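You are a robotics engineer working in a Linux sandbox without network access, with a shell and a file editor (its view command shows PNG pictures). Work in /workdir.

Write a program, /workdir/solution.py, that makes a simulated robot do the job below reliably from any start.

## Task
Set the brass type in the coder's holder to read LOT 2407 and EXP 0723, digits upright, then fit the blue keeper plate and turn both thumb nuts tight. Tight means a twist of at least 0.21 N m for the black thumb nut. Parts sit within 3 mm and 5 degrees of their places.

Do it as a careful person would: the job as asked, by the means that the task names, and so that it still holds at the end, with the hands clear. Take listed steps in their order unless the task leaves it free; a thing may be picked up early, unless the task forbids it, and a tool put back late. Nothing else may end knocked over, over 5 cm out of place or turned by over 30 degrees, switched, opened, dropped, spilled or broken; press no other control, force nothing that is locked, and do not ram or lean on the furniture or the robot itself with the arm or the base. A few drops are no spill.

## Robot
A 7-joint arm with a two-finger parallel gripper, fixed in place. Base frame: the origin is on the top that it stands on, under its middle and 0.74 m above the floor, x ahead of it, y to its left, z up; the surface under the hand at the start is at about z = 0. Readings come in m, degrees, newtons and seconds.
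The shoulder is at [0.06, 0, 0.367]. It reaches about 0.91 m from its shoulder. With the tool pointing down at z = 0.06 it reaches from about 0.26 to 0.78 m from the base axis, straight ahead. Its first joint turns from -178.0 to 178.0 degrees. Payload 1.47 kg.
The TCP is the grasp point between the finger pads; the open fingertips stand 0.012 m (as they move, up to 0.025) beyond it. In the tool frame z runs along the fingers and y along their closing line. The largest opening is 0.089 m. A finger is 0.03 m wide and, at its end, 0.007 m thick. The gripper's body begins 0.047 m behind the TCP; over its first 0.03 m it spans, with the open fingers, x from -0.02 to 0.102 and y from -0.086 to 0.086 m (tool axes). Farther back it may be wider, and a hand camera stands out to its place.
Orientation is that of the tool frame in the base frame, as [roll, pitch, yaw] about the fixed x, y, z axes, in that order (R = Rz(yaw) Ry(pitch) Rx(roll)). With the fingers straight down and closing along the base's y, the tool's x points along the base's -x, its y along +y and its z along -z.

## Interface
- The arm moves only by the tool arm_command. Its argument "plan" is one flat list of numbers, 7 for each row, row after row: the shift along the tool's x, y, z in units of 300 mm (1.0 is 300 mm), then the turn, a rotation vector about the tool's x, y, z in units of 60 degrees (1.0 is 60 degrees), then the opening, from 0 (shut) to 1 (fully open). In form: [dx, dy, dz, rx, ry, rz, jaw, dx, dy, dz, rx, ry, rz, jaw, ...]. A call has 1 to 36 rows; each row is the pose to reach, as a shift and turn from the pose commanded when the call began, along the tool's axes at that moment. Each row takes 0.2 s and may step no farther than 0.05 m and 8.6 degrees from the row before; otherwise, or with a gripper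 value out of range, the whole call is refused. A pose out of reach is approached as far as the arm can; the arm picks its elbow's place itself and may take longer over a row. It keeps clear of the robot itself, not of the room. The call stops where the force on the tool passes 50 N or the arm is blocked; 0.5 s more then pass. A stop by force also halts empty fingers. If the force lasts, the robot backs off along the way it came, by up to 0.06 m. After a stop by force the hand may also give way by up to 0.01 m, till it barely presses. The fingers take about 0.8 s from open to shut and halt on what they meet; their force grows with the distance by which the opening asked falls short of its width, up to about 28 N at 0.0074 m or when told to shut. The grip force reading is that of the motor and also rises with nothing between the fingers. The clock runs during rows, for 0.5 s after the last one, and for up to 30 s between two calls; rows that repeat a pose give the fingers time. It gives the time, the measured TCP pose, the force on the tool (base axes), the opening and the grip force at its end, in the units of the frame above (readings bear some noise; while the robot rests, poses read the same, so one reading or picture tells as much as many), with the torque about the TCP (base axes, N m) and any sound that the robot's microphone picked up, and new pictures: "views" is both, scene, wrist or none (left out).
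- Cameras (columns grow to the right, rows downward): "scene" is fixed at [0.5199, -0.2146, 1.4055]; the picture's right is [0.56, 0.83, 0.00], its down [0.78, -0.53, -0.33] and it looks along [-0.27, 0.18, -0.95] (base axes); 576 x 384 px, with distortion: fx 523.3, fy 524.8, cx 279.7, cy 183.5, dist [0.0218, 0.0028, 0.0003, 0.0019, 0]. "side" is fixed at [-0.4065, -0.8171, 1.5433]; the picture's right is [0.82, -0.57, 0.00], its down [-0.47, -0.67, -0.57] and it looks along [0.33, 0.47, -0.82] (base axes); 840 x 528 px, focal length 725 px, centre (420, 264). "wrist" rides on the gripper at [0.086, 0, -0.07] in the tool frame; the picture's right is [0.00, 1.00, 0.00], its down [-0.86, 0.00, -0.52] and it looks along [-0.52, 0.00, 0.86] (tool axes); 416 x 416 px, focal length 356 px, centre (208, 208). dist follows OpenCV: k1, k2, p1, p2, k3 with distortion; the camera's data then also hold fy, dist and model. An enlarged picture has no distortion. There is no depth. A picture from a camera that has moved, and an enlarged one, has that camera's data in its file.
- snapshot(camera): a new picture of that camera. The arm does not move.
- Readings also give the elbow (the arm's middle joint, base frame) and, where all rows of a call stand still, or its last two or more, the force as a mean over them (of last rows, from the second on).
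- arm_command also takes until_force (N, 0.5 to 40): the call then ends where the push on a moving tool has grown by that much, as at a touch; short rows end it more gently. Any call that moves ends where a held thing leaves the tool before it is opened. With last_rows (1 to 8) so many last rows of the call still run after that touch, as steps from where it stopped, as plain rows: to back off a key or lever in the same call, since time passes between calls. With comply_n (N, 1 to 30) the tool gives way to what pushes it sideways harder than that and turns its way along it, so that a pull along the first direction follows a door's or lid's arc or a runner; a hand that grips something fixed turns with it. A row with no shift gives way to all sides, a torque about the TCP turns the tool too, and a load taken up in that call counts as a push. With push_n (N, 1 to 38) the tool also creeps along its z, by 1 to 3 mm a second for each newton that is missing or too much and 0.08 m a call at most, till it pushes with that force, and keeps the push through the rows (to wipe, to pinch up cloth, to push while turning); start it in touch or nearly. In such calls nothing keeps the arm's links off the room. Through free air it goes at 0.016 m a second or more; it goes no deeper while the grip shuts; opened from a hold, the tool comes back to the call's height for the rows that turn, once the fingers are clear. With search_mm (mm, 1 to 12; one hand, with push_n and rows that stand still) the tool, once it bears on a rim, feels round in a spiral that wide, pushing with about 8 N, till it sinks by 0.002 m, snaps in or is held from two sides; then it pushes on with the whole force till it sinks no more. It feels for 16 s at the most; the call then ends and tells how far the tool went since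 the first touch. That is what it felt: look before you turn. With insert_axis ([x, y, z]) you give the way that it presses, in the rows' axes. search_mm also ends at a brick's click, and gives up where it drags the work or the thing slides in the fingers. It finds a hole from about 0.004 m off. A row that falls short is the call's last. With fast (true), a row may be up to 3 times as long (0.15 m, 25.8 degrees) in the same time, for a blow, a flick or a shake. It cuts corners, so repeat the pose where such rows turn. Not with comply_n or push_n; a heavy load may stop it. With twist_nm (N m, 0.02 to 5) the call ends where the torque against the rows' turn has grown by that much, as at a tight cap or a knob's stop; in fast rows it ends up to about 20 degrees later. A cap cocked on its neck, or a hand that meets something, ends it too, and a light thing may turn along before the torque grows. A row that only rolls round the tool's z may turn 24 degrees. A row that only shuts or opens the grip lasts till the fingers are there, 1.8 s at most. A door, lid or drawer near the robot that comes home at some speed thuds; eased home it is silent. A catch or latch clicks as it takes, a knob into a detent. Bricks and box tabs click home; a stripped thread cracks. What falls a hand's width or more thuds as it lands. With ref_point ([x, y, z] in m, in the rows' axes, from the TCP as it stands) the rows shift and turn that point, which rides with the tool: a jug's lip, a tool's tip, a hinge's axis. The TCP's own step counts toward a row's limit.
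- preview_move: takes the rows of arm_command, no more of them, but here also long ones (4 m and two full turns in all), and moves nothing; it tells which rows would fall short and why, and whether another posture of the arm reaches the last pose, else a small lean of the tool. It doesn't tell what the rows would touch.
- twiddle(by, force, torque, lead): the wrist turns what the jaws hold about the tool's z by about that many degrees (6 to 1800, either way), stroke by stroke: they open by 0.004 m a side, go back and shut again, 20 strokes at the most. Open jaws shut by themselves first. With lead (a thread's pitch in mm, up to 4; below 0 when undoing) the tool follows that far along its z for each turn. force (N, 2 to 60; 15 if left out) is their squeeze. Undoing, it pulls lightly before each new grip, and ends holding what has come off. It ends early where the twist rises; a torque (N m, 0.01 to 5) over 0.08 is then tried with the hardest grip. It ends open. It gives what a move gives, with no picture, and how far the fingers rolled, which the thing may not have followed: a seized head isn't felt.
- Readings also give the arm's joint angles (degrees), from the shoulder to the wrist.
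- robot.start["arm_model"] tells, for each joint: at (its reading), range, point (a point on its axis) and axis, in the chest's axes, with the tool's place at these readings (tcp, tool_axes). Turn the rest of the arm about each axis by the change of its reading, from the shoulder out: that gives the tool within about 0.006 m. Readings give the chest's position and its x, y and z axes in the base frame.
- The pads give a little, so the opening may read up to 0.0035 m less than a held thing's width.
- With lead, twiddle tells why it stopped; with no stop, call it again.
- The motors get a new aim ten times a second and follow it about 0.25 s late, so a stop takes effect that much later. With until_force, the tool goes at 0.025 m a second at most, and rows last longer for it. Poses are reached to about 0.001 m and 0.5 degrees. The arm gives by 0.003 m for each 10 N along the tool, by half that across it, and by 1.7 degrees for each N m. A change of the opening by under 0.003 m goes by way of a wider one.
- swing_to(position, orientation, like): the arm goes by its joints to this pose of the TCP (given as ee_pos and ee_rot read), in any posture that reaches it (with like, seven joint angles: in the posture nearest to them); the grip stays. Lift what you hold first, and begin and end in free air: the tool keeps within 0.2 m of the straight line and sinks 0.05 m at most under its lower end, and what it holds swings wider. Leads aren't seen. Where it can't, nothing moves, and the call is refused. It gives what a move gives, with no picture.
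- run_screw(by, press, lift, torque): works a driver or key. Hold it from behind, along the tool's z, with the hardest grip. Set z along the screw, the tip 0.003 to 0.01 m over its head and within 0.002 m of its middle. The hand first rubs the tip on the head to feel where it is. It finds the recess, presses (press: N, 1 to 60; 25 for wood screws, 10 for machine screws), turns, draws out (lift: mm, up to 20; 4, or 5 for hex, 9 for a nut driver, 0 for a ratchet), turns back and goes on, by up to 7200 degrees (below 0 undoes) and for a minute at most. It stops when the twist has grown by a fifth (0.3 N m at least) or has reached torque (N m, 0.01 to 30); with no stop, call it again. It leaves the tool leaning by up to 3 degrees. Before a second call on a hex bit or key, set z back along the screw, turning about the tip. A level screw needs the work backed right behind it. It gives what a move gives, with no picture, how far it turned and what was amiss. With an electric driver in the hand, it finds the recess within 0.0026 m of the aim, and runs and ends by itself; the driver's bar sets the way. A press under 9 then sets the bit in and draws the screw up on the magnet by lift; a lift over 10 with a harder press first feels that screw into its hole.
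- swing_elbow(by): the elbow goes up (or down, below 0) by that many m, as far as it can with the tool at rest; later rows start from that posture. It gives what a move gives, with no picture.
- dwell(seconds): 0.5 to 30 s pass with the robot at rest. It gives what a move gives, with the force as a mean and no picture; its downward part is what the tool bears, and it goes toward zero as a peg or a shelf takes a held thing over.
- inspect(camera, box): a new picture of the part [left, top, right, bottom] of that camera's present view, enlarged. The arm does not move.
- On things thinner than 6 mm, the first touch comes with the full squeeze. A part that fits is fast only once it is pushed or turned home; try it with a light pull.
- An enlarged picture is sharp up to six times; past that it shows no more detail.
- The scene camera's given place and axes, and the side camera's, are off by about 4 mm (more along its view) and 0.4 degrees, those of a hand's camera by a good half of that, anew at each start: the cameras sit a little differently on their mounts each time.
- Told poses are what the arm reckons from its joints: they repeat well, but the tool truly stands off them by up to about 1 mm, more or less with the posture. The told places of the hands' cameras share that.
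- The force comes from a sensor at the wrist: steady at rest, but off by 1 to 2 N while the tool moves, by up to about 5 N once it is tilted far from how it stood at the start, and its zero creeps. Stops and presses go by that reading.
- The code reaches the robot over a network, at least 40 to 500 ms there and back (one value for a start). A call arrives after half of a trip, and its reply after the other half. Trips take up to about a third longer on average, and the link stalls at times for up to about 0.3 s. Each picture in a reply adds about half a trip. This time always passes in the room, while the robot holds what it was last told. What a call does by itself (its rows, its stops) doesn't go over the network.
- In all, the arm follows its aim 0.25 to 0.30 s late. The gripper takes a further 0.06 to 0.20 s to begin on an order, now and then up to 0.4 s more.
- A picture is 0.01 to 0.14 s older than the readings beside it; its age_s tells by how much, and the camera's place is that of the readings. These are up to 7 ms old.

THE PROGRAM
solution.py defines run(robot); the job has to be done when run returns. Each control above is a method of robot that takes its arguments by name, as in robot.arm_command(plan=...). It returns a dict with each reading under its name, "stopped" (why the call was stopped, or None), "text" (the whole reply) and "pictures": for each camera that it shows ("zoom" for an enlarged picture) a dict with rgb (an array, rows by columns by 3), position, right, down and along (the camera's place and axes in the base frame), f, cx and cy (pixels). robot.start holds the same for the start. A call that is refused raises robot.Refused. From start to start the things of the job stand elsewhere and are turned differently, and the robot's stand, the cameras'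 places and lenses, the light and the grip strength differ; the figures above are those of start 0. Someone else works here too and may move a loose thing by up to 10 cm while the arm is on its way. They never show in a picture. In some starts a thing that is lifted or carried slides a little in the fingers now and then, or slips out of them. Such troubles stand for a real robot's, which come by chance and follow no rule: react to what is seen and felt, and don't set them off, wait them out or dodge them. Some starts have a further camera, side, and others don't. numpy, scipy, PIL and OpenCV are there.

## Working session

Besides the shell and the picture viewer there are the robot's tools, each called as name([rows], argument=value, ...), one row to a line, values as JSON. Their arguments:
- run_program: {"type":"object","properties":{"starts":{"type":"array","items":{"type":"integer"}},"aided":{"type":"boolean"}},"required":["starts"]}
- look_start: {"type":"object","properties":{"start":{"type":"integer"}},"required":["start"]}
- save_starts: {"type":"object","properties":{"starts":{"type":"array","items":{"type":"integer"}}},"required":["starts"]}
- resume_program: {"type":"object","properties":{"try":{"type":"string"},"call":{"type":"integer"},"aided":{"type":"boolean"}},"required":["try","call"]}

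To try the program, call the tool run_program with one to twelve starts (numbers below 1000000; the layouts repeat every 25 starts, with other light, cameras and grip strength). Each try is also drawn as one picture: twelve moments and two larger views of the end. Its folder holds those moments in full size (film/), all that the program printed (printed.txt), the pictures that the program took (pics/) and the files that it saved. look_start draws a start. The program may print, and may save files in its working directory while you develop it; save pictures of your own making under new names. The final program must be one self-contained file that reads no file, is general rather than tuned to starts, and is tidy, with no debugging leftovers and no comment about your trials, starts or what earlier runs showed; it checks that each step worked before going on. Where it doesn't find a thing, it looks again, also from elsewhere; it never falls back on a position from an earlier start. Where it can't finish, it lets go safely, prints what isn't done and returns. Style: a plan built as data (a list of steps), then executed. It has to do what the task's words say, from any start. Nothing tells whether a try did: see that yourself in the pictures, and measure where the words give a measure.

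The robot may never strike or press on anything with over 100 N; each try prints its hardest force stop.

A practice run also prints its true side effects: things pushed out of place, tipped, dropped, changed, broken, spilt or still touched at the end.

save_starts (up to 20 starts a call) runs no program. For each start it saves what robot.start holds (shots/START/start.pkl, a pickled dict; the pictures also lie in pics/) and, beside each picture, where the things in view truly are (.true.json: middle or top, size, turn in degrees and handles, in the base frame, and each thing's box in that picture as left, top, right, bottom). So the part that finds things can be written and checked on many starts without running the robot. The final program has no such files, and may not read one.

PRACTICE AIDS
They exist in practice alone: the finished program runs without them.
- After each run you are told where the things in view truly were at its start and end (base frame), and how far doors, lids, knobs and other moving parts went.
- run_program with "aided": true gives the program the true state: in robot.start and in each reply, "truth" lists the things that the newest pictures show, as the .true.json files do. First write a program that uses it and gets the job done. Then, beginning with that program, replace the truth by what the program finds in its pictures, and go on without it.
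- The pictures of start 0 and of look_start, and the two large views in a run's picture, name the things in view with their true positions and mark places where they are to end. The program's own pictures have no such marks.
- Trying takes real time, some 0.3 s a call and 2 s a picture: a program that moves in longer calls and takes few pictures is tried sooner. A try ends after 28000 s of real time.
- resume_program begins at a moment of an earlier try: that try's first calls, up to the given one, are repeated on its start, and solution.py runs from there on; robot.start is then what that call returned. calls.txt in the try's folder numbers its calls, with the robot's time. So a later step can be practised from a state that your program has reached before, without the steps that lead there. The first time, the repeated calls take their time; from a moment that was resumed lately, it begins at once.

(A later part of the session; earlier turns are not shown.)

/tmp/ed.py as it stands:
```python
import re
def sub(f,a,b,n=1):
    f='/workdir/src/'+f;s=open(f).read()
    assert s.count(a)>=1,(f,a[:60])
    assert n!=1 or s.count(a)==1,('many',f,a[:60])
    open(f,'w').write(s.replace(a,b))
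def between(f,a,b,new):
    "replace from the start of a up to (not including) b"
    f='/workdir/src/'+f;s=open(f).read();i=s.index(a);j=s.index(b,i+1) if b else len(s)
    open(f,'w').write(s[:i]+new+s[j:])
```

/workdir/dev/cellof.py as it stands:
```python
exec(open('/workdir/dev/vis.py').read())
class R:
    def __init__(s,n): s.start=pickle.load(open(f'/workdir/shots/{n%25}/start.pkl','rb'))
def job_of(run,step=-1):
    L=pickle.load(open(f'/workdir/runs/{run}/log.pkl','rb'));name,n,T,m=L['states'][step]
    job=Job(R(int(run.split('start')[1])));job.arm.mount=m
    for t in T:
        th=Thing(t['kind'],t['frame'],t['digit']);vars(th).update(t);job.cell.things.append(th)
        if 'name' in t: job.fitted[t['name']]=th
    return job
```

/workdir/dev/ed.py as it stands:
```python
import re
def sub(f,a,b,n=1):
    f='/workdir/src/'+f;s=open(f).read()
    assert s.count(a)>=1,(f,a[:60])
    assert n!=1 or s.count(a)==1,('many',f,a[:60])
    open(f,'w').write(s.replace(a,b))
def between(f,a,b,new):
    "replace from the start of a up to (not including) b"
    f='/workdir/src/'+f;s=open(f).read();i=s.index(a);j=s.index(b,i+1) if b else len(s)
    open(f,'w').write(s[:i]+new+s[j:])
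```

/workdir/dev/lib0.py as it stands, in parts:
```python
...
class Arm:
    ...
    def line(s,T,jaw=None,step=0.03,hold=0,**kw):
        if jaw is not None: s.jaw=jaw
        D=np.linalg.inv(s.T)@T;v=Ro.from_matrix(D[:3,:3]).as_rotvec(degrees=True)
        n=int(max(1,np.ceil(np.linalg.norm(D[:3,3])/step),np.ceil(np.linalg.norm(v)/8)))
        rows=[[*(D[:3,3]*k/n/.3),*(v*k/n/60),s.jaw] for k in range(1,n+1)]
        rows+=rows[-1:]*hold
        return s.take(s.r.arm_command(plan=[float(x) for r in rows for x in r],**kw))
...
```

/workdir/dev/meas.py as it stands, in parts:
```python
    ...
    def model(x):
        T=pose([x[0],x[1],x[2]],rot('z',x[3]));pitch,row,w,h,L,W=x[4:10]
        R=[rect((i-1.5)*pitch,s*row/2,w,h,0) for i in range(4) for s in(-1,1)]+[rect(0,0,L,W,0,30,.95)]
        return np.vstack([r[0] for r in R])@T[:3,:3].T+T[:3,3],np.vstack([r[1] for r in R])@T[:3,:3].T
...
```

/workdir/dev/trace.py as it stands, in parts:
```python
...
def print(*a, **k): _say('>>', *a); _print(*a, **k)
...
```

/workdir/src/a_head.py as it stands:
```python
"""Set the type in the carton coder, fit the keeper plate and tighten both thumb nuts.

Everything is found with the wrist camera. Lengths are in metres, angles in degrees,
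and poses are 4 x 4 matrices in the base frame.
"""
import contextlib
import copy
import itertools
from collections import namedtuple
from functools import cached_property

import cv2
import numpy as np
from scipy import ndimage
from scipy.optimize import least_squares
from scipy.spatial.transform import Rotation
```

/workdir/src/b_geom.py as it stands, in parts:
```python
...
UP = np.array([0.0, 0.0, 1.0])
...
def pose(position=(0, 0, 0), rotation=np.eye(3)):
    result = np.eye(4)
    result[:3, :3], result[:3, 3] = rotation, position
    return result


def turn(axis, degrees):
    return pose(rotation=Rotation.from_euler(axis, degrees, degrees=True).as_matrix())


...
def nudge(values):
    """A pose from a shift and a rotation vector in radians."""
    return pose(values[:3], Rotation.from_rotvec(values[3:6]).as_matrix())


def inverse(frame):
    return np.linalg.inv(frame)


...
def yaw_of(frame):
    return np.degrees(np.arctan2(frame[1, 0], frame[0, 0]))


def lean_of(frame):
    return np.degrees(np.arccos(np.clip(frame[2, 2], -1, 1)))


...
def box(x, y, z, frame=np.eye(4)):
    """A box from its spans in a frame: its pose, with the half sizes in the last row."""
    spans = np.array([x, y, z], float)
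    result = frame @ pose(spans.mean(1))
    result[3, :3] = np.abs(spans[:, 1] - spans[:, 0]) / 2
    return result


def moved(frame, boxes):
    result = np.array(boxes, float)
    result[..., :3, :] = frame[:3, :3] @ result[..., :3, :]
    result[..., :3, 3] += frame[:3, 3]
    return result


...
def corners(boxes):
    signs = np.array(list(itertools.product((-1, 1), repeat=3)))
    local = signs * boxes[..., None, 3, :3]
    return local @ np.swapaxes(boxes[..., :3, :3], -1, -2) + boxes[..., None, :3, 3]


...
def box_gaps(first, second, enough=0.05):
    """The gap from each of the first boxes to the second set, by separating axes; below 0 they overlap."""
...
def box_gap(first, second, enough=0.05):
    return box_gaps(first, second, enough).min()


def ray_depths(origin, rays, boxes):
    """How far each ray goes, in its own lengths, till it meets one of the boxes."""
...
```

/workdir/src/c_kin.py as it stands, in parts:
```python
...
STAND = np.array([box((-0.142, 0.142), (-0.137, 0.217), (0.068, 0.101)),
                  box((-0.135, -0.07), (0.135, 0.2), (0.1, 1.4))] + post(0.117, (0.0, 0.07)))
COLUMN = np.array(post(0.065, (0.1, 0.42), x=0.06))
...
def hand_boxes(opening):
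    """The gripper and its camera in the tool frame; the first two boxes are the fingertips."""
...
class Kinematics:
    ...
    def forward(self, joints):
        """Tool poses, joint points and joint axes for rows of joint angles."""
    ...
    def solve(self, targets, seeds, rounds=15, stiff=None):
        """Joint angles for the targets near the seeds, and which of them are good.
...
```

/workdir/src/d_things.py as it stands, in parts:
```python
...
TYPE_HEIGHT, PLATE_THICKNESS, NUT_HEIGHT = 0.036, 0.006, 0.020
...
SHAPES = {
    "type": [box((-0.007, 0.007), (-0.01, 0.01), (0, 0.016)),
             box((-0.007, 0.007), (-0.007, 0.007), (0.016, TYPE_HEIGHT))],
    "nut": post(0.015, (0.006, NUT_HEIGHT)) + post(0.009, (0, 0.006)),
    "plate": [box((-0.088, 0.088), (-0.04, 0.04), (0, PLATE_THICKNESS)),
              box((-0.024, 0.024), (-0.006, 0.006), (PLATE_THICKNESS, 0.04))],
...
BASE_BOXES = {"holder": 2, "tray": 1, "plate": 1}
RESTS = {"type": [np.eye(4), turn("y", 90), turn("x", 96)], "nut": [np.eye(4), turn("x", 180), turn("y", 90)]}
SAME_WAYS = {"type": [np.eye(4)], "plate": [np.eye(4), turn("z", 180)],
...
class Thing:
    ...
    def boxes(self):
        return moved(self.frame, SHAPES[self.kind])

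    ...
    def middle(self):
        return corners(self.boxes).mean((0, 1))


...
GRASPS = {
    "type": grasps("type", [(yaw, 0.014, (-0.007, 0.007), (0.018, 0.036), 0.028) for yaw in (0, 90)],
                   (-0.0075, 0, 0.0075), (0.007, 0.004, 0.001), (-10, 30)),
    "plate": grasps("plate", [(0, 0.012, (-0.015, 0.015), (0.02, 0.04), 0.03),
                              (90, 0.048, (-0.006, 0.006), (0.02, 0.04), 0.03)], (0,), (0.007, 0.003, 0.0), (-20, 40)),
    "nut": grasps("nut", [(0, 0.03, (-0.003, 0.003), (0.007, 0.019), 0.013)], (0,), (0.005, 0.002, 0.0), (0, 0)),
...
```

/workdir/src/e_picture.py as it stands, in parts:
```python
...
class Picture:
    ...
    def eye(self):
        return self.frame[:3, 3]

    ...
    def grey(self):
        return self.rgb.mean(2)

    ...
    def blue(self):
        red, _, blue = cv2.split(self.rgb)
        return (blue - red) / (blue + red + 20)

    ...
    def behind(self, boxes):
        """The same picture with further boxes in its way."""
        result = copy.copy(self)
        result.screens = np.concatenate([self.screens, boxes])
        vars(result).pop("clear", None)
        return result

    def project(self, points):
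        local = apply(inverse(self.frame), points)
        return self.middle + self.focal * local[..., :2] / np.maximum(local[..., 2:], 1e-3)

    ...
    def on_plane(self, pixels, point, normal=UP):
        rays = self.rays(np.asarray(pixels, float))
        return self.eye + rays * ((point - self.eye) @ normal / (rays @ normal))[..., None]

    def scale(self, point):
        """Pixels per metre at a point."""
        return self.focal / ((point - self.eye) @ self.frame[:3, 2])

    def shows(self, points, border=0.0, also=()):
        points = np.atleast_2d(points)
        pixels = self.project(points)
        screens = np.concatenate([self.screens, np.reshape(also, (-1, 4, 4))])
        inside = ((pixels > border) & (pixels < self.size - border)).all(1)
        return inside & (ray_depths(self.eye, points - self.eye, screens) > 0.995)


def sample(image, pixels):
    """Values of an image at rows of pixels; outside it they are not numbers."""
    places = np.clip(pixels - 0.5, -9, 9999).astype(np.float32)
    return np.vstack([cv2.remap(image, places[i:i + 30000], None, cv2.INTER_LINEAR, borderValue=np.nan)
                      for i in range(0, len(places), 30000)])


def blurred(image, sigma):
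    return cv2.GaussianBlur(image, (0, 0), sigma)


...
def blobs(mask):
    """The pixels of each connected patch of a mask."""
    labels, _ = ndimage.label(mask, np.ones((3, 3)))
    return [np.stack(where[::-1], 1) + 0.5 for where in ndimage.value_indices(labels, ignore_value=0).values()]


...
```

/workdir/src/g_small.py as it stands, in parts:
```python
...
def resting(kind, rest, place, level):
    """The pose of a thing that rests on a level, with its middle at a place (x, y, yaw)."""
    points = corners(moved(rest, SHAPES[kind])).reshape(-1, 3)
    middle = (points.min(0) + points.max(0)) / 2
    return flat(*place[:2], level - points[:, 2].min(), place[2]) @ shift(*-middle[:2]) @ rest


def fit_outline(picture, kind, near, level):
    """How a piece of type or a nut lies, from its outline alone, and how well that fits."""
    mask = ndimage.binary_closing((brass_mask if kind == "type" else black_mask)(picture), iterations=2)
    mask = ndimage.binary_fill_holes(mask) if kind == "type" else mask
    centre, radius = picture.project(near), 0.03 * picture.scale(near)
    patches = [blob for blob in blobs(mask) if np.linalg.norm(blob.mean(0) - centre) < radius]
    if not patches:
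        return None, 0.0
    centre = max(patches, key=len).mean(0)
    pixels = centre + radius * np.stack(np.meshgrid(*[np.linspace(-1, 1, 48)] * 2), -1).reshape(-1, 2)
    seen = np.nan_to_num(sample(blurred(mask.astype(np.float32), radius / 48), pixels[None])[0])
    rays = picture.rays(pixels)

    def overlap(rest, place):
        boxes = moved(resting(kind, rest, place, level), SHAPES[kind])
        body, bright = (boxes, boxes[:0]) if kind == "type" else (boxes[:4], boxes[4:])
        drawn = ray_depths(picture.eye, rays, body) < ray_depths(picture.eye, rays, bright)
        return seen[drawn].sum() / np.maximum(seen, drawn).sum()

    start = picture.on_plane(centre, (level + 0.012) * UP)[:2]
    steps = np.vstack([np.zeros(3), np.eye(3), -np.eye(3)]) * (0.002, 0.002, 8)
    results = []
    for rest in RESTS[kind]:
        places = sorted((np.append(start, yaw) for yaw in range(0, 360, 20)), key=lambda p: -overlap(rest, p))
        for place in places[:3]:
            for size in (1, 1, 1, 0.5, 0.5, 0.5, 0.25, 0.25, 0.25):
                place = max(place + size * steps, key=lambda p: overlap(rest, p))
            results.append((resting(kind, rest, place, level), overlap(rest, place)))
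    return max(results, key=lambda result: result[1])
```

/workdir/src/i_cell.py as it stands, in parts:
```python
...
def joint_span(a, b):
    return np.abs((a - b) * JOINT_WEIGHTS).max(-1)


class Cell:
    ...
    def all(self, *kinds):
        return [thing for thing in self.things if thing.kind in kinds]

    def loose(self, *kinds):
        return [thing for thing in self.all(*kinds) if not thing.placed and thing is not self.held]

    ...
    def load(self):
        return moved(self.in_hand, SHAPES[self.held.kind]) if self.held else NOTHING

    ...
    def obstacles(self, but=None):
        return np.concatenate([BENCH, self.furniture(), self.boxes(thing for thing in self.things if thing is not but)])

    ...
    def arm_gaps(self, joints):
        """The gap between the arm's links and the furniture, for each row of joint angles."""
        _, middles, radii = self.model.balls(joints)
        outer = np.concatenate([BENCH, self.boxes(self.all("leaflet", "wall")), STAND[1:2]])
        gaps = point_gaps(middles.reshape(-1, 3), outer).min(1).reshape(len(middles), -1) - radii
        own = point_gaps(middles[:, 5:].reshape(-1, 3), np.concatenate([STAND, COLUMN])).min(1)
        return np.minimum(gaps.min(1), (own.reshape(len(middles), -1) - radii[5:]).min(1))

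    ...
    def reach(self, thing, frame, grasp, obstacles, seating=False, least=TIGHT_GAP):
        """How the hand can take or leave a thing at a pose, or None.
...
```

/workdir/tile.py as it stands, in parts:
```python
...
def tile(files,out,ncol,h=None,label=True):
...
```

resume_program(try="021_start10", call=401)

```text
start 10: the program ran to its end; ended at 843 s after 44 calls; force stops 0; side effects: cd nut0 is still touched; picture: runs/022_start10/film.png
truly, at the start (base frame, m): brass number zero middle [0.258, 0.275, 0.018], turned 155.0 degrees; brass number zero middle [0.49, 0.042, 0.018], turned 161.0 degrees; brass number two middle [0.378, 0.187, 0.018], turned -75.0 degrees; brass number two middle [0.03, 0.273, 0.018], turned -163.0 degrees; brass number three middle [0.462, 0.109, 0.018], turned -140.0 degrees; brass number four middle [0.245, 0.37, 0.018], turned -55.0 degrees; brass number seven middle [0.326, 0.248, 0.018], turned 157.0 degrees; brass number seven middle [0.304, 0.353, 0.018], turned 158.0 degrees; blue keeper plate middle [0.675, -0.13, 0.02], turned -175.0 degrees; black thumb nut middle [0.324, -0.166, 0.01], turned -148.0 degrees; black thumb nut middle [0.469, -0.312, 0.01], turned -153.0 degrees; leaflet middle [0.553, 0.22, 0.133], turned -43.0 degrees; brass number five middle [0.239, 0.154, 0.022], turned -44.0 degrees; brass number six middle [0.206, 0.114, 0.022], turned -39.0 degrees; brass number one middle [0.237, 0.223, 0.022], turned -35.0 degrees; brass number eight middle [0.171, 0.143, 0.022], turned -41.0 degrees
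truly, at the end (base frame, m): brass number zero middle [0.335, 0.02, 0.032], turned -45.0 degrees; brass number zero middle [0.395, 0.029, 0.032], turned -45.0 degrees; brass number two middle [0.369, 0.054, 0.032], turned -45.0 degrees; brass number two middle [0.361, -0.006, 0.032], turned -45.0 degrees; brass number three middle [0.373, -0.018, 0.032], turned -45.0 degrees; brass number four middle [0.382, 0.041, 0.032], turned -45.0 degrees; brass number seven middle [0.407, 0.015, 0.032], turned -45.0 degrees; brass number seven middle [0.348, 0.007, 0.032], turned -45.0 degrees; blue keeper plate middle [0.371, 0.017, 0.05], turned 135.0 degrees; black thumb nut middle [0.32, 0.069, 0.047], turned 3.0 degrees; black thumb nut middle [0.469, -0.312, 0.01], turned -153.0 degrees; brass number five middle [0.239, 0.154, 0.022], turned -44.0 degrees; brass number six middle [0.206, 0.114, 0.022], turned -39.0 degrees; brass number eight middle [0.171, 0.143, 0.022], turned -41.0 degrees; brass number one middle [0.237, 0.223, 0.022], turned -35.0 degrees; blue type tray middle [0.186, 0.198, 0.007], turned -40.0 degrees
[-0.07, -0.01, 0.01] [   6    7    6  168  -10    4 -153]
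[-0.06, 0.08, 0.0] [0.5, 2.1, 0.0] 0.0288
2.7 [-0.01, 0.01, 0.02] [-0.8, 0.5, 2.6] 0.0288  []
5.9 [-0.07, -0.18, 0.06] [-1.3, -0.4, 1.4] 0.0288  []
9.0 [-0.07, 0.13, 0.08] [0.5, 0.6, 0.0] 0.0288  []
11.9 [-0.12, 0.02, 0.09] [-0.5, 2.0, 1.3] 0.0288  []
14.9 [-0.1, -0.14, 0.12] [-1.2, 0.2, 2.2] 0.0288  []
17.6 [-0.08, 0.1, 0.19] [1.1, 0.0, -0.1] 0.0288  []
20.6 [-0.19, 0.03, 0.2] [0.1, 0.7, 1.3] 0.0288  []
23.7 [0.07, -0.19, 0.14] [-0.3, 0.6, -0.4] 0.0288  []
26.5 [0.05, -0.06, 0.27] [0.3, 0.1, -0.8] 0.0288  []
29.2 [-0.01, -0.12, 0.38] [-0.1, -0.6, -0.5] 0.0291  []
32.3 [-0.1, -0.06, 0.46] [0.9, 0.3, -0.5] 0.0291  []
35.2 [-0.16, 0.07, 0.47] [0.0, 0.5, 0.0] 0.0291  []
38.2 [-0.02, 0.06, 0.39] [0.7, 0.4, -0.5] 0.0297  []
41.5 [-0.13, 0.07, 0.33] [-1.1, 2.7, 0.6] 0.0297  []
44.5 [-0.1, -0.04, 0.34] [-0.4, 0.5, -0.3] 0.03  []
47.3 [-0.11, 0.14, 0.24] [-0.7, 2.8, 0.0] 0.03  []
50.4 [-0.03, -0.1, 0.25] [-0.1, 0.3, -0.4] 0.03  []
53.8 [-0.13, -0.05, 0.22] [-0.6, 0.9, 0.1] 0.03  []
56.6 [-0.15, 0.02, 0.16] [-0.4, 0.5, 0.3] 0.0297  []
59.7 [-0.07, 0.0, 0.11] [-0.5, 0.2, 0.2] 0.0297  []
62.5 [-0.15, -0.06, 0.25] [-0.9, 0.7, 0.1] 0.0291  []
65.4 [-0.2, 0.11, 0.4] [-0.3, 0.9, -0.2] 0.0291  []
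68.1 [-0.06, -0.03, 0.4] [-0.3, 1.4, 0.2] 0.0291  []
71.5 [-0.03, -0.1, 0.3] [0.9, -0.1, -0.2] 0.0297  []
74.1 [-0.11, 0.04, 0.26] [0.0, 1.2, -0.5] 0.0297  []
77.4 [-0.11, -0.15, 0.29] [0.9, 1.3, -0.3] 0.03  []
80.5 [-0.05, -0.17, 0.25] [2.1, 1.7, -0.5] 0.03  []
83.7 [-0.04, -0.02, 0.24] [2.6, 1.2, -0.2] 0.03  []
86.7 [-0.03, -0.06, 0.17] [2.8, 1.9, -0.4] 0.0297  []
89.6 [-0.05, -0.02, 0.1] [-0.1, 1.0, 0.3] 0.0297  []
92.7 [-0.17, -0.1, 0.14] [-1.6, 0.4, 1.1] 0.0291  []
95.5 [-0.13, 0.11, 0.36] [0.3, 0.9, -0.4] 0.0288  []
98.3 [-0.02, 0.19, 0.43] [2.3, 1.5, -0.4] 0.0291  []
101.4 [-0.06, -0.05, 0.37] [1.8, 1.7, -0.6] 0.0297  []
104.5 [-0.07, -0.02, 0.34] [1.1, 0.4, -0.2] 0.0297  []
107.4 [-0.04, 0.11, 0.28] [0.7, 0.7, -0.2] 0.03  []
110.4 [-0.02, 0.12, 0.24] [0.3, 0.7, -0.4] 0.03  []
113.4 [0.06, 0.07, 0.14] [0.2, -0.1, 0.4] 0.03  []
116.9 [-0.06, 0.05, 0.2] [-0.5, 0.8, -0.6] 0.0297  []
119.7 [-0.11, 0.04, 0.15] [-0.5, 0.4, 0.8] 0.0297  []
[0.06, 0.02, -0.24]
end; real 114 cpu 2 pics 0
```

```bash
cd /workdir
cat > dev/t6.py <<'E'
exec(open('/workdir/dev/cellof.py').read())
for run,pos in (('018_start3',(.156,-.045)),('018_start3',(.170,.023)),('018_start8',None)):
    job=job_of(run,1);c=job.cell
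    th=min(c.loose('type'),key=lambda t:np.linalg.norm(t.middle[:2]-(pos or c.model.hub)))
    print(run,th.digit,th.middle,yaw_of(th.frame),'r',np.linalg.norm(th.middle[:2]-c.model.hub))
    t0=time.time();obs=c.obstacles(but=th);seen=set()
    for g in GRASPS['type']:
        r=c.reach(th,th.frame,g,obs)
        if r:
            low=c.model.solve(r.tool,[r.joints],30)[0][0]
            key=(round(lean_of(r.tool)),round(yaw_of(r.tool)/10))
            if key in seen: continue
            seen.add(key)
            print('  lean',round(lean_of(r.tool)),'yaw',round(yaw_of(r.tool)),'final',g.final,'cost',round(g.cost,2),r.joints.round(),'strain',round(joint_span(low,r.joints)),'stand gap hover/low',[round(1e3*box_gap(moved(T,hand_boxes(.027)),np.concatenate([STAND,COLUMN]))) for T in (r.hover,r.tool)],'arm',round(1e3*c.arm_gaps(r.joints)[0]),(r.hover[:3,3]-r.tool[:3,3]).round(3))
    print(time.time()-t0)
job=job_of('018_start3',1);c=job.cell
for q in ([-68,13,75,161,156,-25,-130],[-65,11,73,162,166,-25,-141]):
    T=c.model.forward(q)[0][0];print(T[:3,3],box_gaps(moved(T,hand_boxes(.027)),np.concatenate([STAND,COLUMN]))*1e3,c.arm_gaps(np.array(q,float)))
E
python3 -W ignore dev/t6.py
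```

```text
018_start3 7 [ 0.1561 -0.0446  0.017 ] -32.677858992305474 r 0.10562115191315431
  lean 130 yaw 147 final False cost 0.76 [ -56.   26.   23.  143.   -9.   64. -170.] strain 8 stand gap hover/low [44, 9] arm 125 [ 0.045 -0.029  0.045]
  lean 120 yaw 147 final False cost 0.86 [ -55.   36.   22.  134.  -10.   74. -168.] strain 9 stand gap hover/low [42, 6] arm 91 [ 0.051 -0.033  0.035]
0.5286374092102051
018_start3 2 [0.1697 0.0232 0.017 ] -107.26031835389772 r 0.1118116836540401
  lean 170 yaw -17 final False cost 0.18 [ -65.   11.   73.  162.  166.  -25. -141.] strain 50 stand gap hover/low [10, 8] arm 38 [0.   0.   0.07]
  lean 160 yaw -17 final False cost 0.39 [  31.   16.  -40.  156. -156.  -34.  165.] strain 16 stand gap hover/low [6, 9] arm 66 [0.   0.   0.07]
  lean 140 yaw 163 final False cost 0.59 [  26.   41.  -38.  141. -148.  -54.  -27.] strain 13 stand gap hover/low [6, 10] arm 103 [0.   0.   0.07]
  lean 150 yaw -17 final False cost 0.6 [  2. -13.  -4. 174.   9.  48.   8.] strain 25 stand gap hover/low [6, 17] arm 25 [0.   0.   0.07]
  lean 130 yaw 163 final False cost 0.82 [  25.   52.  -38.  133. -146.  -64.  -30.] strain 12 stand gap hover/low [8, 28] arm 66 [0.   0.   0.07]
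  lean 140 yaw -17 final False cost 0.84 [ -2.  -0.  -2. 165.  10.  55.   4.] strain 20 stand gap hover/low [6, 23] arm 67 [0.   0.   0.07]
  lean 120 yaw 163 final False cost 1.05 [ -36.   24.   26.  148.   -1.   69. -168.] strain 16 stand gap hover/low [11, 30] arm 107 [0.   0.   0.07]
1.714648723602295
018_start8 0 [ 0.1984 -0.0616  0.017 ] 109.96465654679585 r 0.15147378964602548
  lean 180 yaw -160 final False cost -0.33 [ 43.  -5. -61. 163. 168. -19. -27.] strain 189 stand gap hover/low [19, 5] arm 24 [0.   0.   0.07]
  lean 180 yaw 20 final False cost -0.33 [ 55.  -4. -71. 162. 168. -19. 154.] strain 183 stand gap hover/low [26, 23] arm 29 [0.   0.   0.07]
  lean 170 yaw -160 final False cost -0.1 [  50.   16.  -72.  157. -160.  -27.  -60.] strain 38 stand gap hover/low [23, 16] arm 61 [0.   0.   0.07]
  lean 160 yaw -160 final False cost 0.14 [  49.   30.  -65.  150. -153.  -36.  -62.] strain 19 stand gap hover/low [33, 28] arm 94 [0.   0.   0.07]
  lean 170 yaw 20 final False cost 0.15 [  50.   16.  -72.  157. -160.  -27.  120.] strain 38 stand gap hover/low [34, 27] arm 61 [0.   0.   0.07]
  lean 150 yaw -160 final False cost 0.35 [  49.   44.  -61.  143. -150.  -46.  -61.] strain 13 stand gap hover/low [34, 41] arm 101 [0.   0.   0.07]
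  lean 160 yaw 20 final False cost 0.39 [  49.   30.  -65.  150. -153.  -36.  118.] strain 19 stand gap hover/low [34, 35] arm 94 [0.   0.   0.07]
  lean 140 yaw -160 final False cost 0.59 [  49.   56.  -59.  135. -148.  -56.  -60.] strain 10 stand gap hover/low [34, 44] arm 59 [0.   0.   0.07]
  lean 150 yaw 20 final False cost 0.6 [-11.  -7.   4. 169. -17.  47. -12.] strain 22 stand gap hover/low [34, 43] arm 74 [0.   0.   0.07]
  lean 130 yaw 110 final False cost 0.71 [ -75.   15.   25.  152.   11.   63. -168.] strain 17 stand gap hover/low [19, 7] arm 129 [0.   0.   0.07]
  lean 130 yaw -160 final False cost 0.95 [ 26.  13. -25. 153. -12.  63. 169.] strain 17 stand gap hover/low [31, 41] arm 109 [0.   0.   0.07]
  lean 120 yaw 110 final False cost 1.03 [ -77.   24.   24.  145.    8.   71. -167.] strain 15 stand gap hover/low [17, 8] arm 145 [0.   0.   0.07]
2.3960254192352295
[0.1965 0.0006 0.1111] [41.8871 30.3977 44.2784 31.0214 50.     28.8878 50.     45.082  43.6225 32.488  24.2429 50.     50.    ] [0.0474]
[0.1759 0.0201 0.1138] [19.4874  9.4893 22.637  11.1007 32.1328 28.5974 41.3232 26.0961 23.0165 13.7112  7.4701 50.     50.    ] [0.0365]
```

```bash
cd /workdir && cat > /tmp/e1.py <<'E'
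exec(open('/workdir/dev/ed.py').read())
sub('a_head.py','from functools import cached_property','from functools import cache, cached_property')
sub('d_things.py','''RESTS = {"type": [np.eye(4), turn("y", 90), turn("x", 96)], "nut": [np.eye(4), turn("x", 180), turn("y", 90)]}''',
'''RESTS = {"type": [np.eye(4), turn("x", 180), turn("y", 90), turn("y", -90), turn("x", 96), turn("x", -96)],
         "nut": [np.eye(4), turn("x", 180), turn("y", 90)]}''')
between('g_small.py','def fit_outline(',None,'''class Outline:
    """What some pictures show of the brass of a piece of type, or the black of a nut, round a place."""

    PARTS = {"type": (SHAPES["type"], [box((-0.006, 0.006), (-0.006, 0.006), (0.035, TYPE_HEIGHT + 0.0002)),
                                       box((-0.006, 0.006), (-0.0072, -0.006), (0.021, 0.033))]),
             "nut": (SHAPES["nut"][:4], SHAPES["nut"][4:])}
    STEPS = np.diag([0.002, 0.002, 0.002, 0.14, 0.14, 0.14])
    LEVEL_STEPS = STEPS[[0, 1, 5]]

    def __init__(self, pictures, kind, near):
        self.kind, self.near, self.views = kind, near, []
        grid = np.stack(np.meshgrid(*[np.linspace(-1, 1, 56)] * 2), -1).reshape(-1, 2)
        for picture in pictures:
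            centre, radius = picture.project(near), 0.036 * picture.scale(near)
            mask = np.zeros(picture.grey.shape, np.float32)
            for blob in blobs((brass_mask if kind == "type" else black_mask)(picture)):
                where = tuple(blob.astype(int).T[::-1])
                warm = kind != "type" or np.percentile(picture.blue[where], 5) < -0.12
                mask[where] = warm and np.linalg.norm(blob - centre, axis=1).min() < radius / 2
            pixels = centre + radius * grid
            seen = sample(np.where(picture.clear, blurred(mask, radius / 56), np.float32("nan")), pixels[None])[0]
            known = np.isfinite(seen)
            self.views.append((picture, pixels[known], picture.rays(pixels[known]), seen[known]))
        self.seen = np.concatenate([seen for *_, seen in self.views])

    def drawn(self, frame):
        """What the pictures would show of the thing at a pose."""
        body, bright = (moved(frame, part) for part in self.PARTS[self.kind])
        return np.concatenate([ray_depths(picture.eye, rays, body) < ray_depths(picture.eye, rays, bright)
                               for picture, _, rays, _ in self.views])

    def overlap(self, frame):
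        drawn = self.drawn(frame)
        return self.seen[drawn].sum() / max(np.maximum(self.seen, drawn).sum(), 1)

    def refine(self, frame, steps):
        """The pose near the given one that fits best, and its overlap."""
        best = self.overlap(frame)
        for size in (1, 1, 1, 0.5, 0.5, 0.25, 0.25):
            for step in np.vstack([steps, -steps]):
                middle = pose(Thing(self.kind, frame).middle)
                other = middle @ nudge(size * step) @ inverse(middle) @ frame
                best, frame = max((best, frame), (self.overlap(other), other), key=lambda pair: pair[0])
        return frame, best

    def fit(self, level):
        """Of all the ways that the thing may rest on a level, the one that fits best, and its overlap."""
        if self.seen.sum() < 20:
            return None, 0.0
        ground = np.vstack([picture.on_plane(pixels, (level + 0.01) * UP) for picture, pixels, *_ in self.views])
        centre = np.average(ground, axis=0, weights=self.seen)
        frames = [resting(self.kind, rest, (*centre[:2], yaw), level) for rest in RESTS[self.kind] for yaw in range(0, 360, 20)]
        frames = [pose(centre - np.average(ground, axis=0, weights=self.drawn(frame) + 1e-6)) @ frame for frame in frames]
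        frames.sort(key=self.overlap, reverse=True)
        return max((self.refine(frame, self.LEVEL_STEPS) for frame in frames[:5]), key=lambda result: result[1])
''')
E
python3 /tmp/e1.py
cat > dev/t7.py <<'E'
exec(open('/workdir/dev/cellof.py').read())
def draw(p,F,kind='type'):
    im=p.rgb.astype(np.uint8).copy()
    for B in moved(F,list(Outline.PARTS[kind][0])+list(Outline.PARTS[kind][1])):
        C=p.project(corners(B[None])[0])
        for i in range(8):
            for b in (1,2,4):
                if not i&b: cv2.line(im,tuple(np.round(C[i]).astype(int)),tuple(np.round(C[i|b]).astype(int)),(0,255,0),1)
    return im
if __name__=='__main__':
  ims=[]
  for run in ('018_start16','018_start2'):
    P,S=load(run);job=job_of(run);c=job.cell
    pt=[t for t in c.loose('type') if lean_of(t.frame)>45]
    pt=pt[0].middle if pt else np.array([.697,.043,.009])
    print(run,pt)
    V=[];last=[]
    for i,p in enumerate(P):
        if p.focal>500 and p.shows(pt,60)[0] and all(np.linalg.norm(p.eye-e)>.03 for e in last):
            last.append(p.eye);p=p.behind(c.boxes(t for t in c.all('type') if np.linalg.norm(t.middle-pt)>.02));V.append(p)
            t0=time.time();o=Outline([p],'type',pt);F,s=o.fit(0)
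            print(i,(p.eye-pt).round(2),round(s,2),Thing('type',F).middle,F[:3,2].round(2),F[:3,1].round(2),round(time.time()-t0,1));ims.append(draw(p,F))
    t0=time.time();o=Outline(V[:3],'type',pt);F,s=o.fit(0);print('joint',round(s,2),Thing('type',F).middle,F[:3,2].round(2),F[:3,1].round(2),round(time.time()-t0,1))
    F,s=o.refine(F,o.STEPS);print('6dof',round(s,2),Thing('type',F).middle,F[:3,2].round(2),F[:3,1].round(2),round(time.time()-t0,1))
  tile(ims,'/workdir/pics/s.png',5,260)
E
python3 -W ignore dev/t7.py
```

```text
018_start16 [0.2224 0.1343 0.0098]
34 [ 0.16 -0.05  0.38] 0.86 [0.2223 0.1344 0.0098] [-0.82  0.56 -0.1 ] [-0.09  0.06  0.99] 0.6
62 [ 0.06 -0.04  0.17] 0.9 [0.2215 0.1338 0.0098] [-0.82  0.56 -0.1 ] [-0.09  0.06  0.99] 0.5
64 [ 0.03 -0.02  0.2 ] 0.9 [0.2217 0.1347 0.0098] [-0.82  0.56 -0.1 ] [-0.09  0.06  0.99] 0.3
joint 0.88 [0.2223 0.1342 0.0098] [-0.82  0.56 -0.1 ] [-0.09  0.06  0.99] 1.2
6dof 0.88 [0.2223 0.1342 0.0098] [-0.82  0.56 -0.1 ] [-0.09  0.06  0.99] 1.4
018_start2 [0.697 0.043 0.009]
69 [ 0.06 -0.04  0.38] 0.75 [0.6938 0.0341 0.0098] [ 0.76  0.64 -0.1 ] [-0.08 -0.07 -0.99] 0.5
70 [0.08 0.06 0.15] 0.73 [0.691  0.0318 0.0098] [-0.76 -0.64 -0.1 ] [-0.08 -0.07  0.99] 0.5
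73 [-0.09 -0.    0.38] 0.74 [0.6935 0.0345 0.0098] [ 0.74  0.67 -0.1 ] [-0.08 -0.07 -0.99] 0.5
77 [-0.03  0.06  0.37] 0.81 [0.6932 0.0335 0.0098] [ 0.74  0.67 -0.1 ] [-0.08 -0.07 -0.99] 0.6
joint 0.75 [0.6935 0.0344 0.0098] [ 0.76  0.64 -0.1 ] [-0.08 -0.07 -0.99] 1.2
6dof 0.75 [0.6935 0.0344 0.0093] [ 0.76  0.64 -0.11] [-0.11 -0.03 -0.99] 1.4
```

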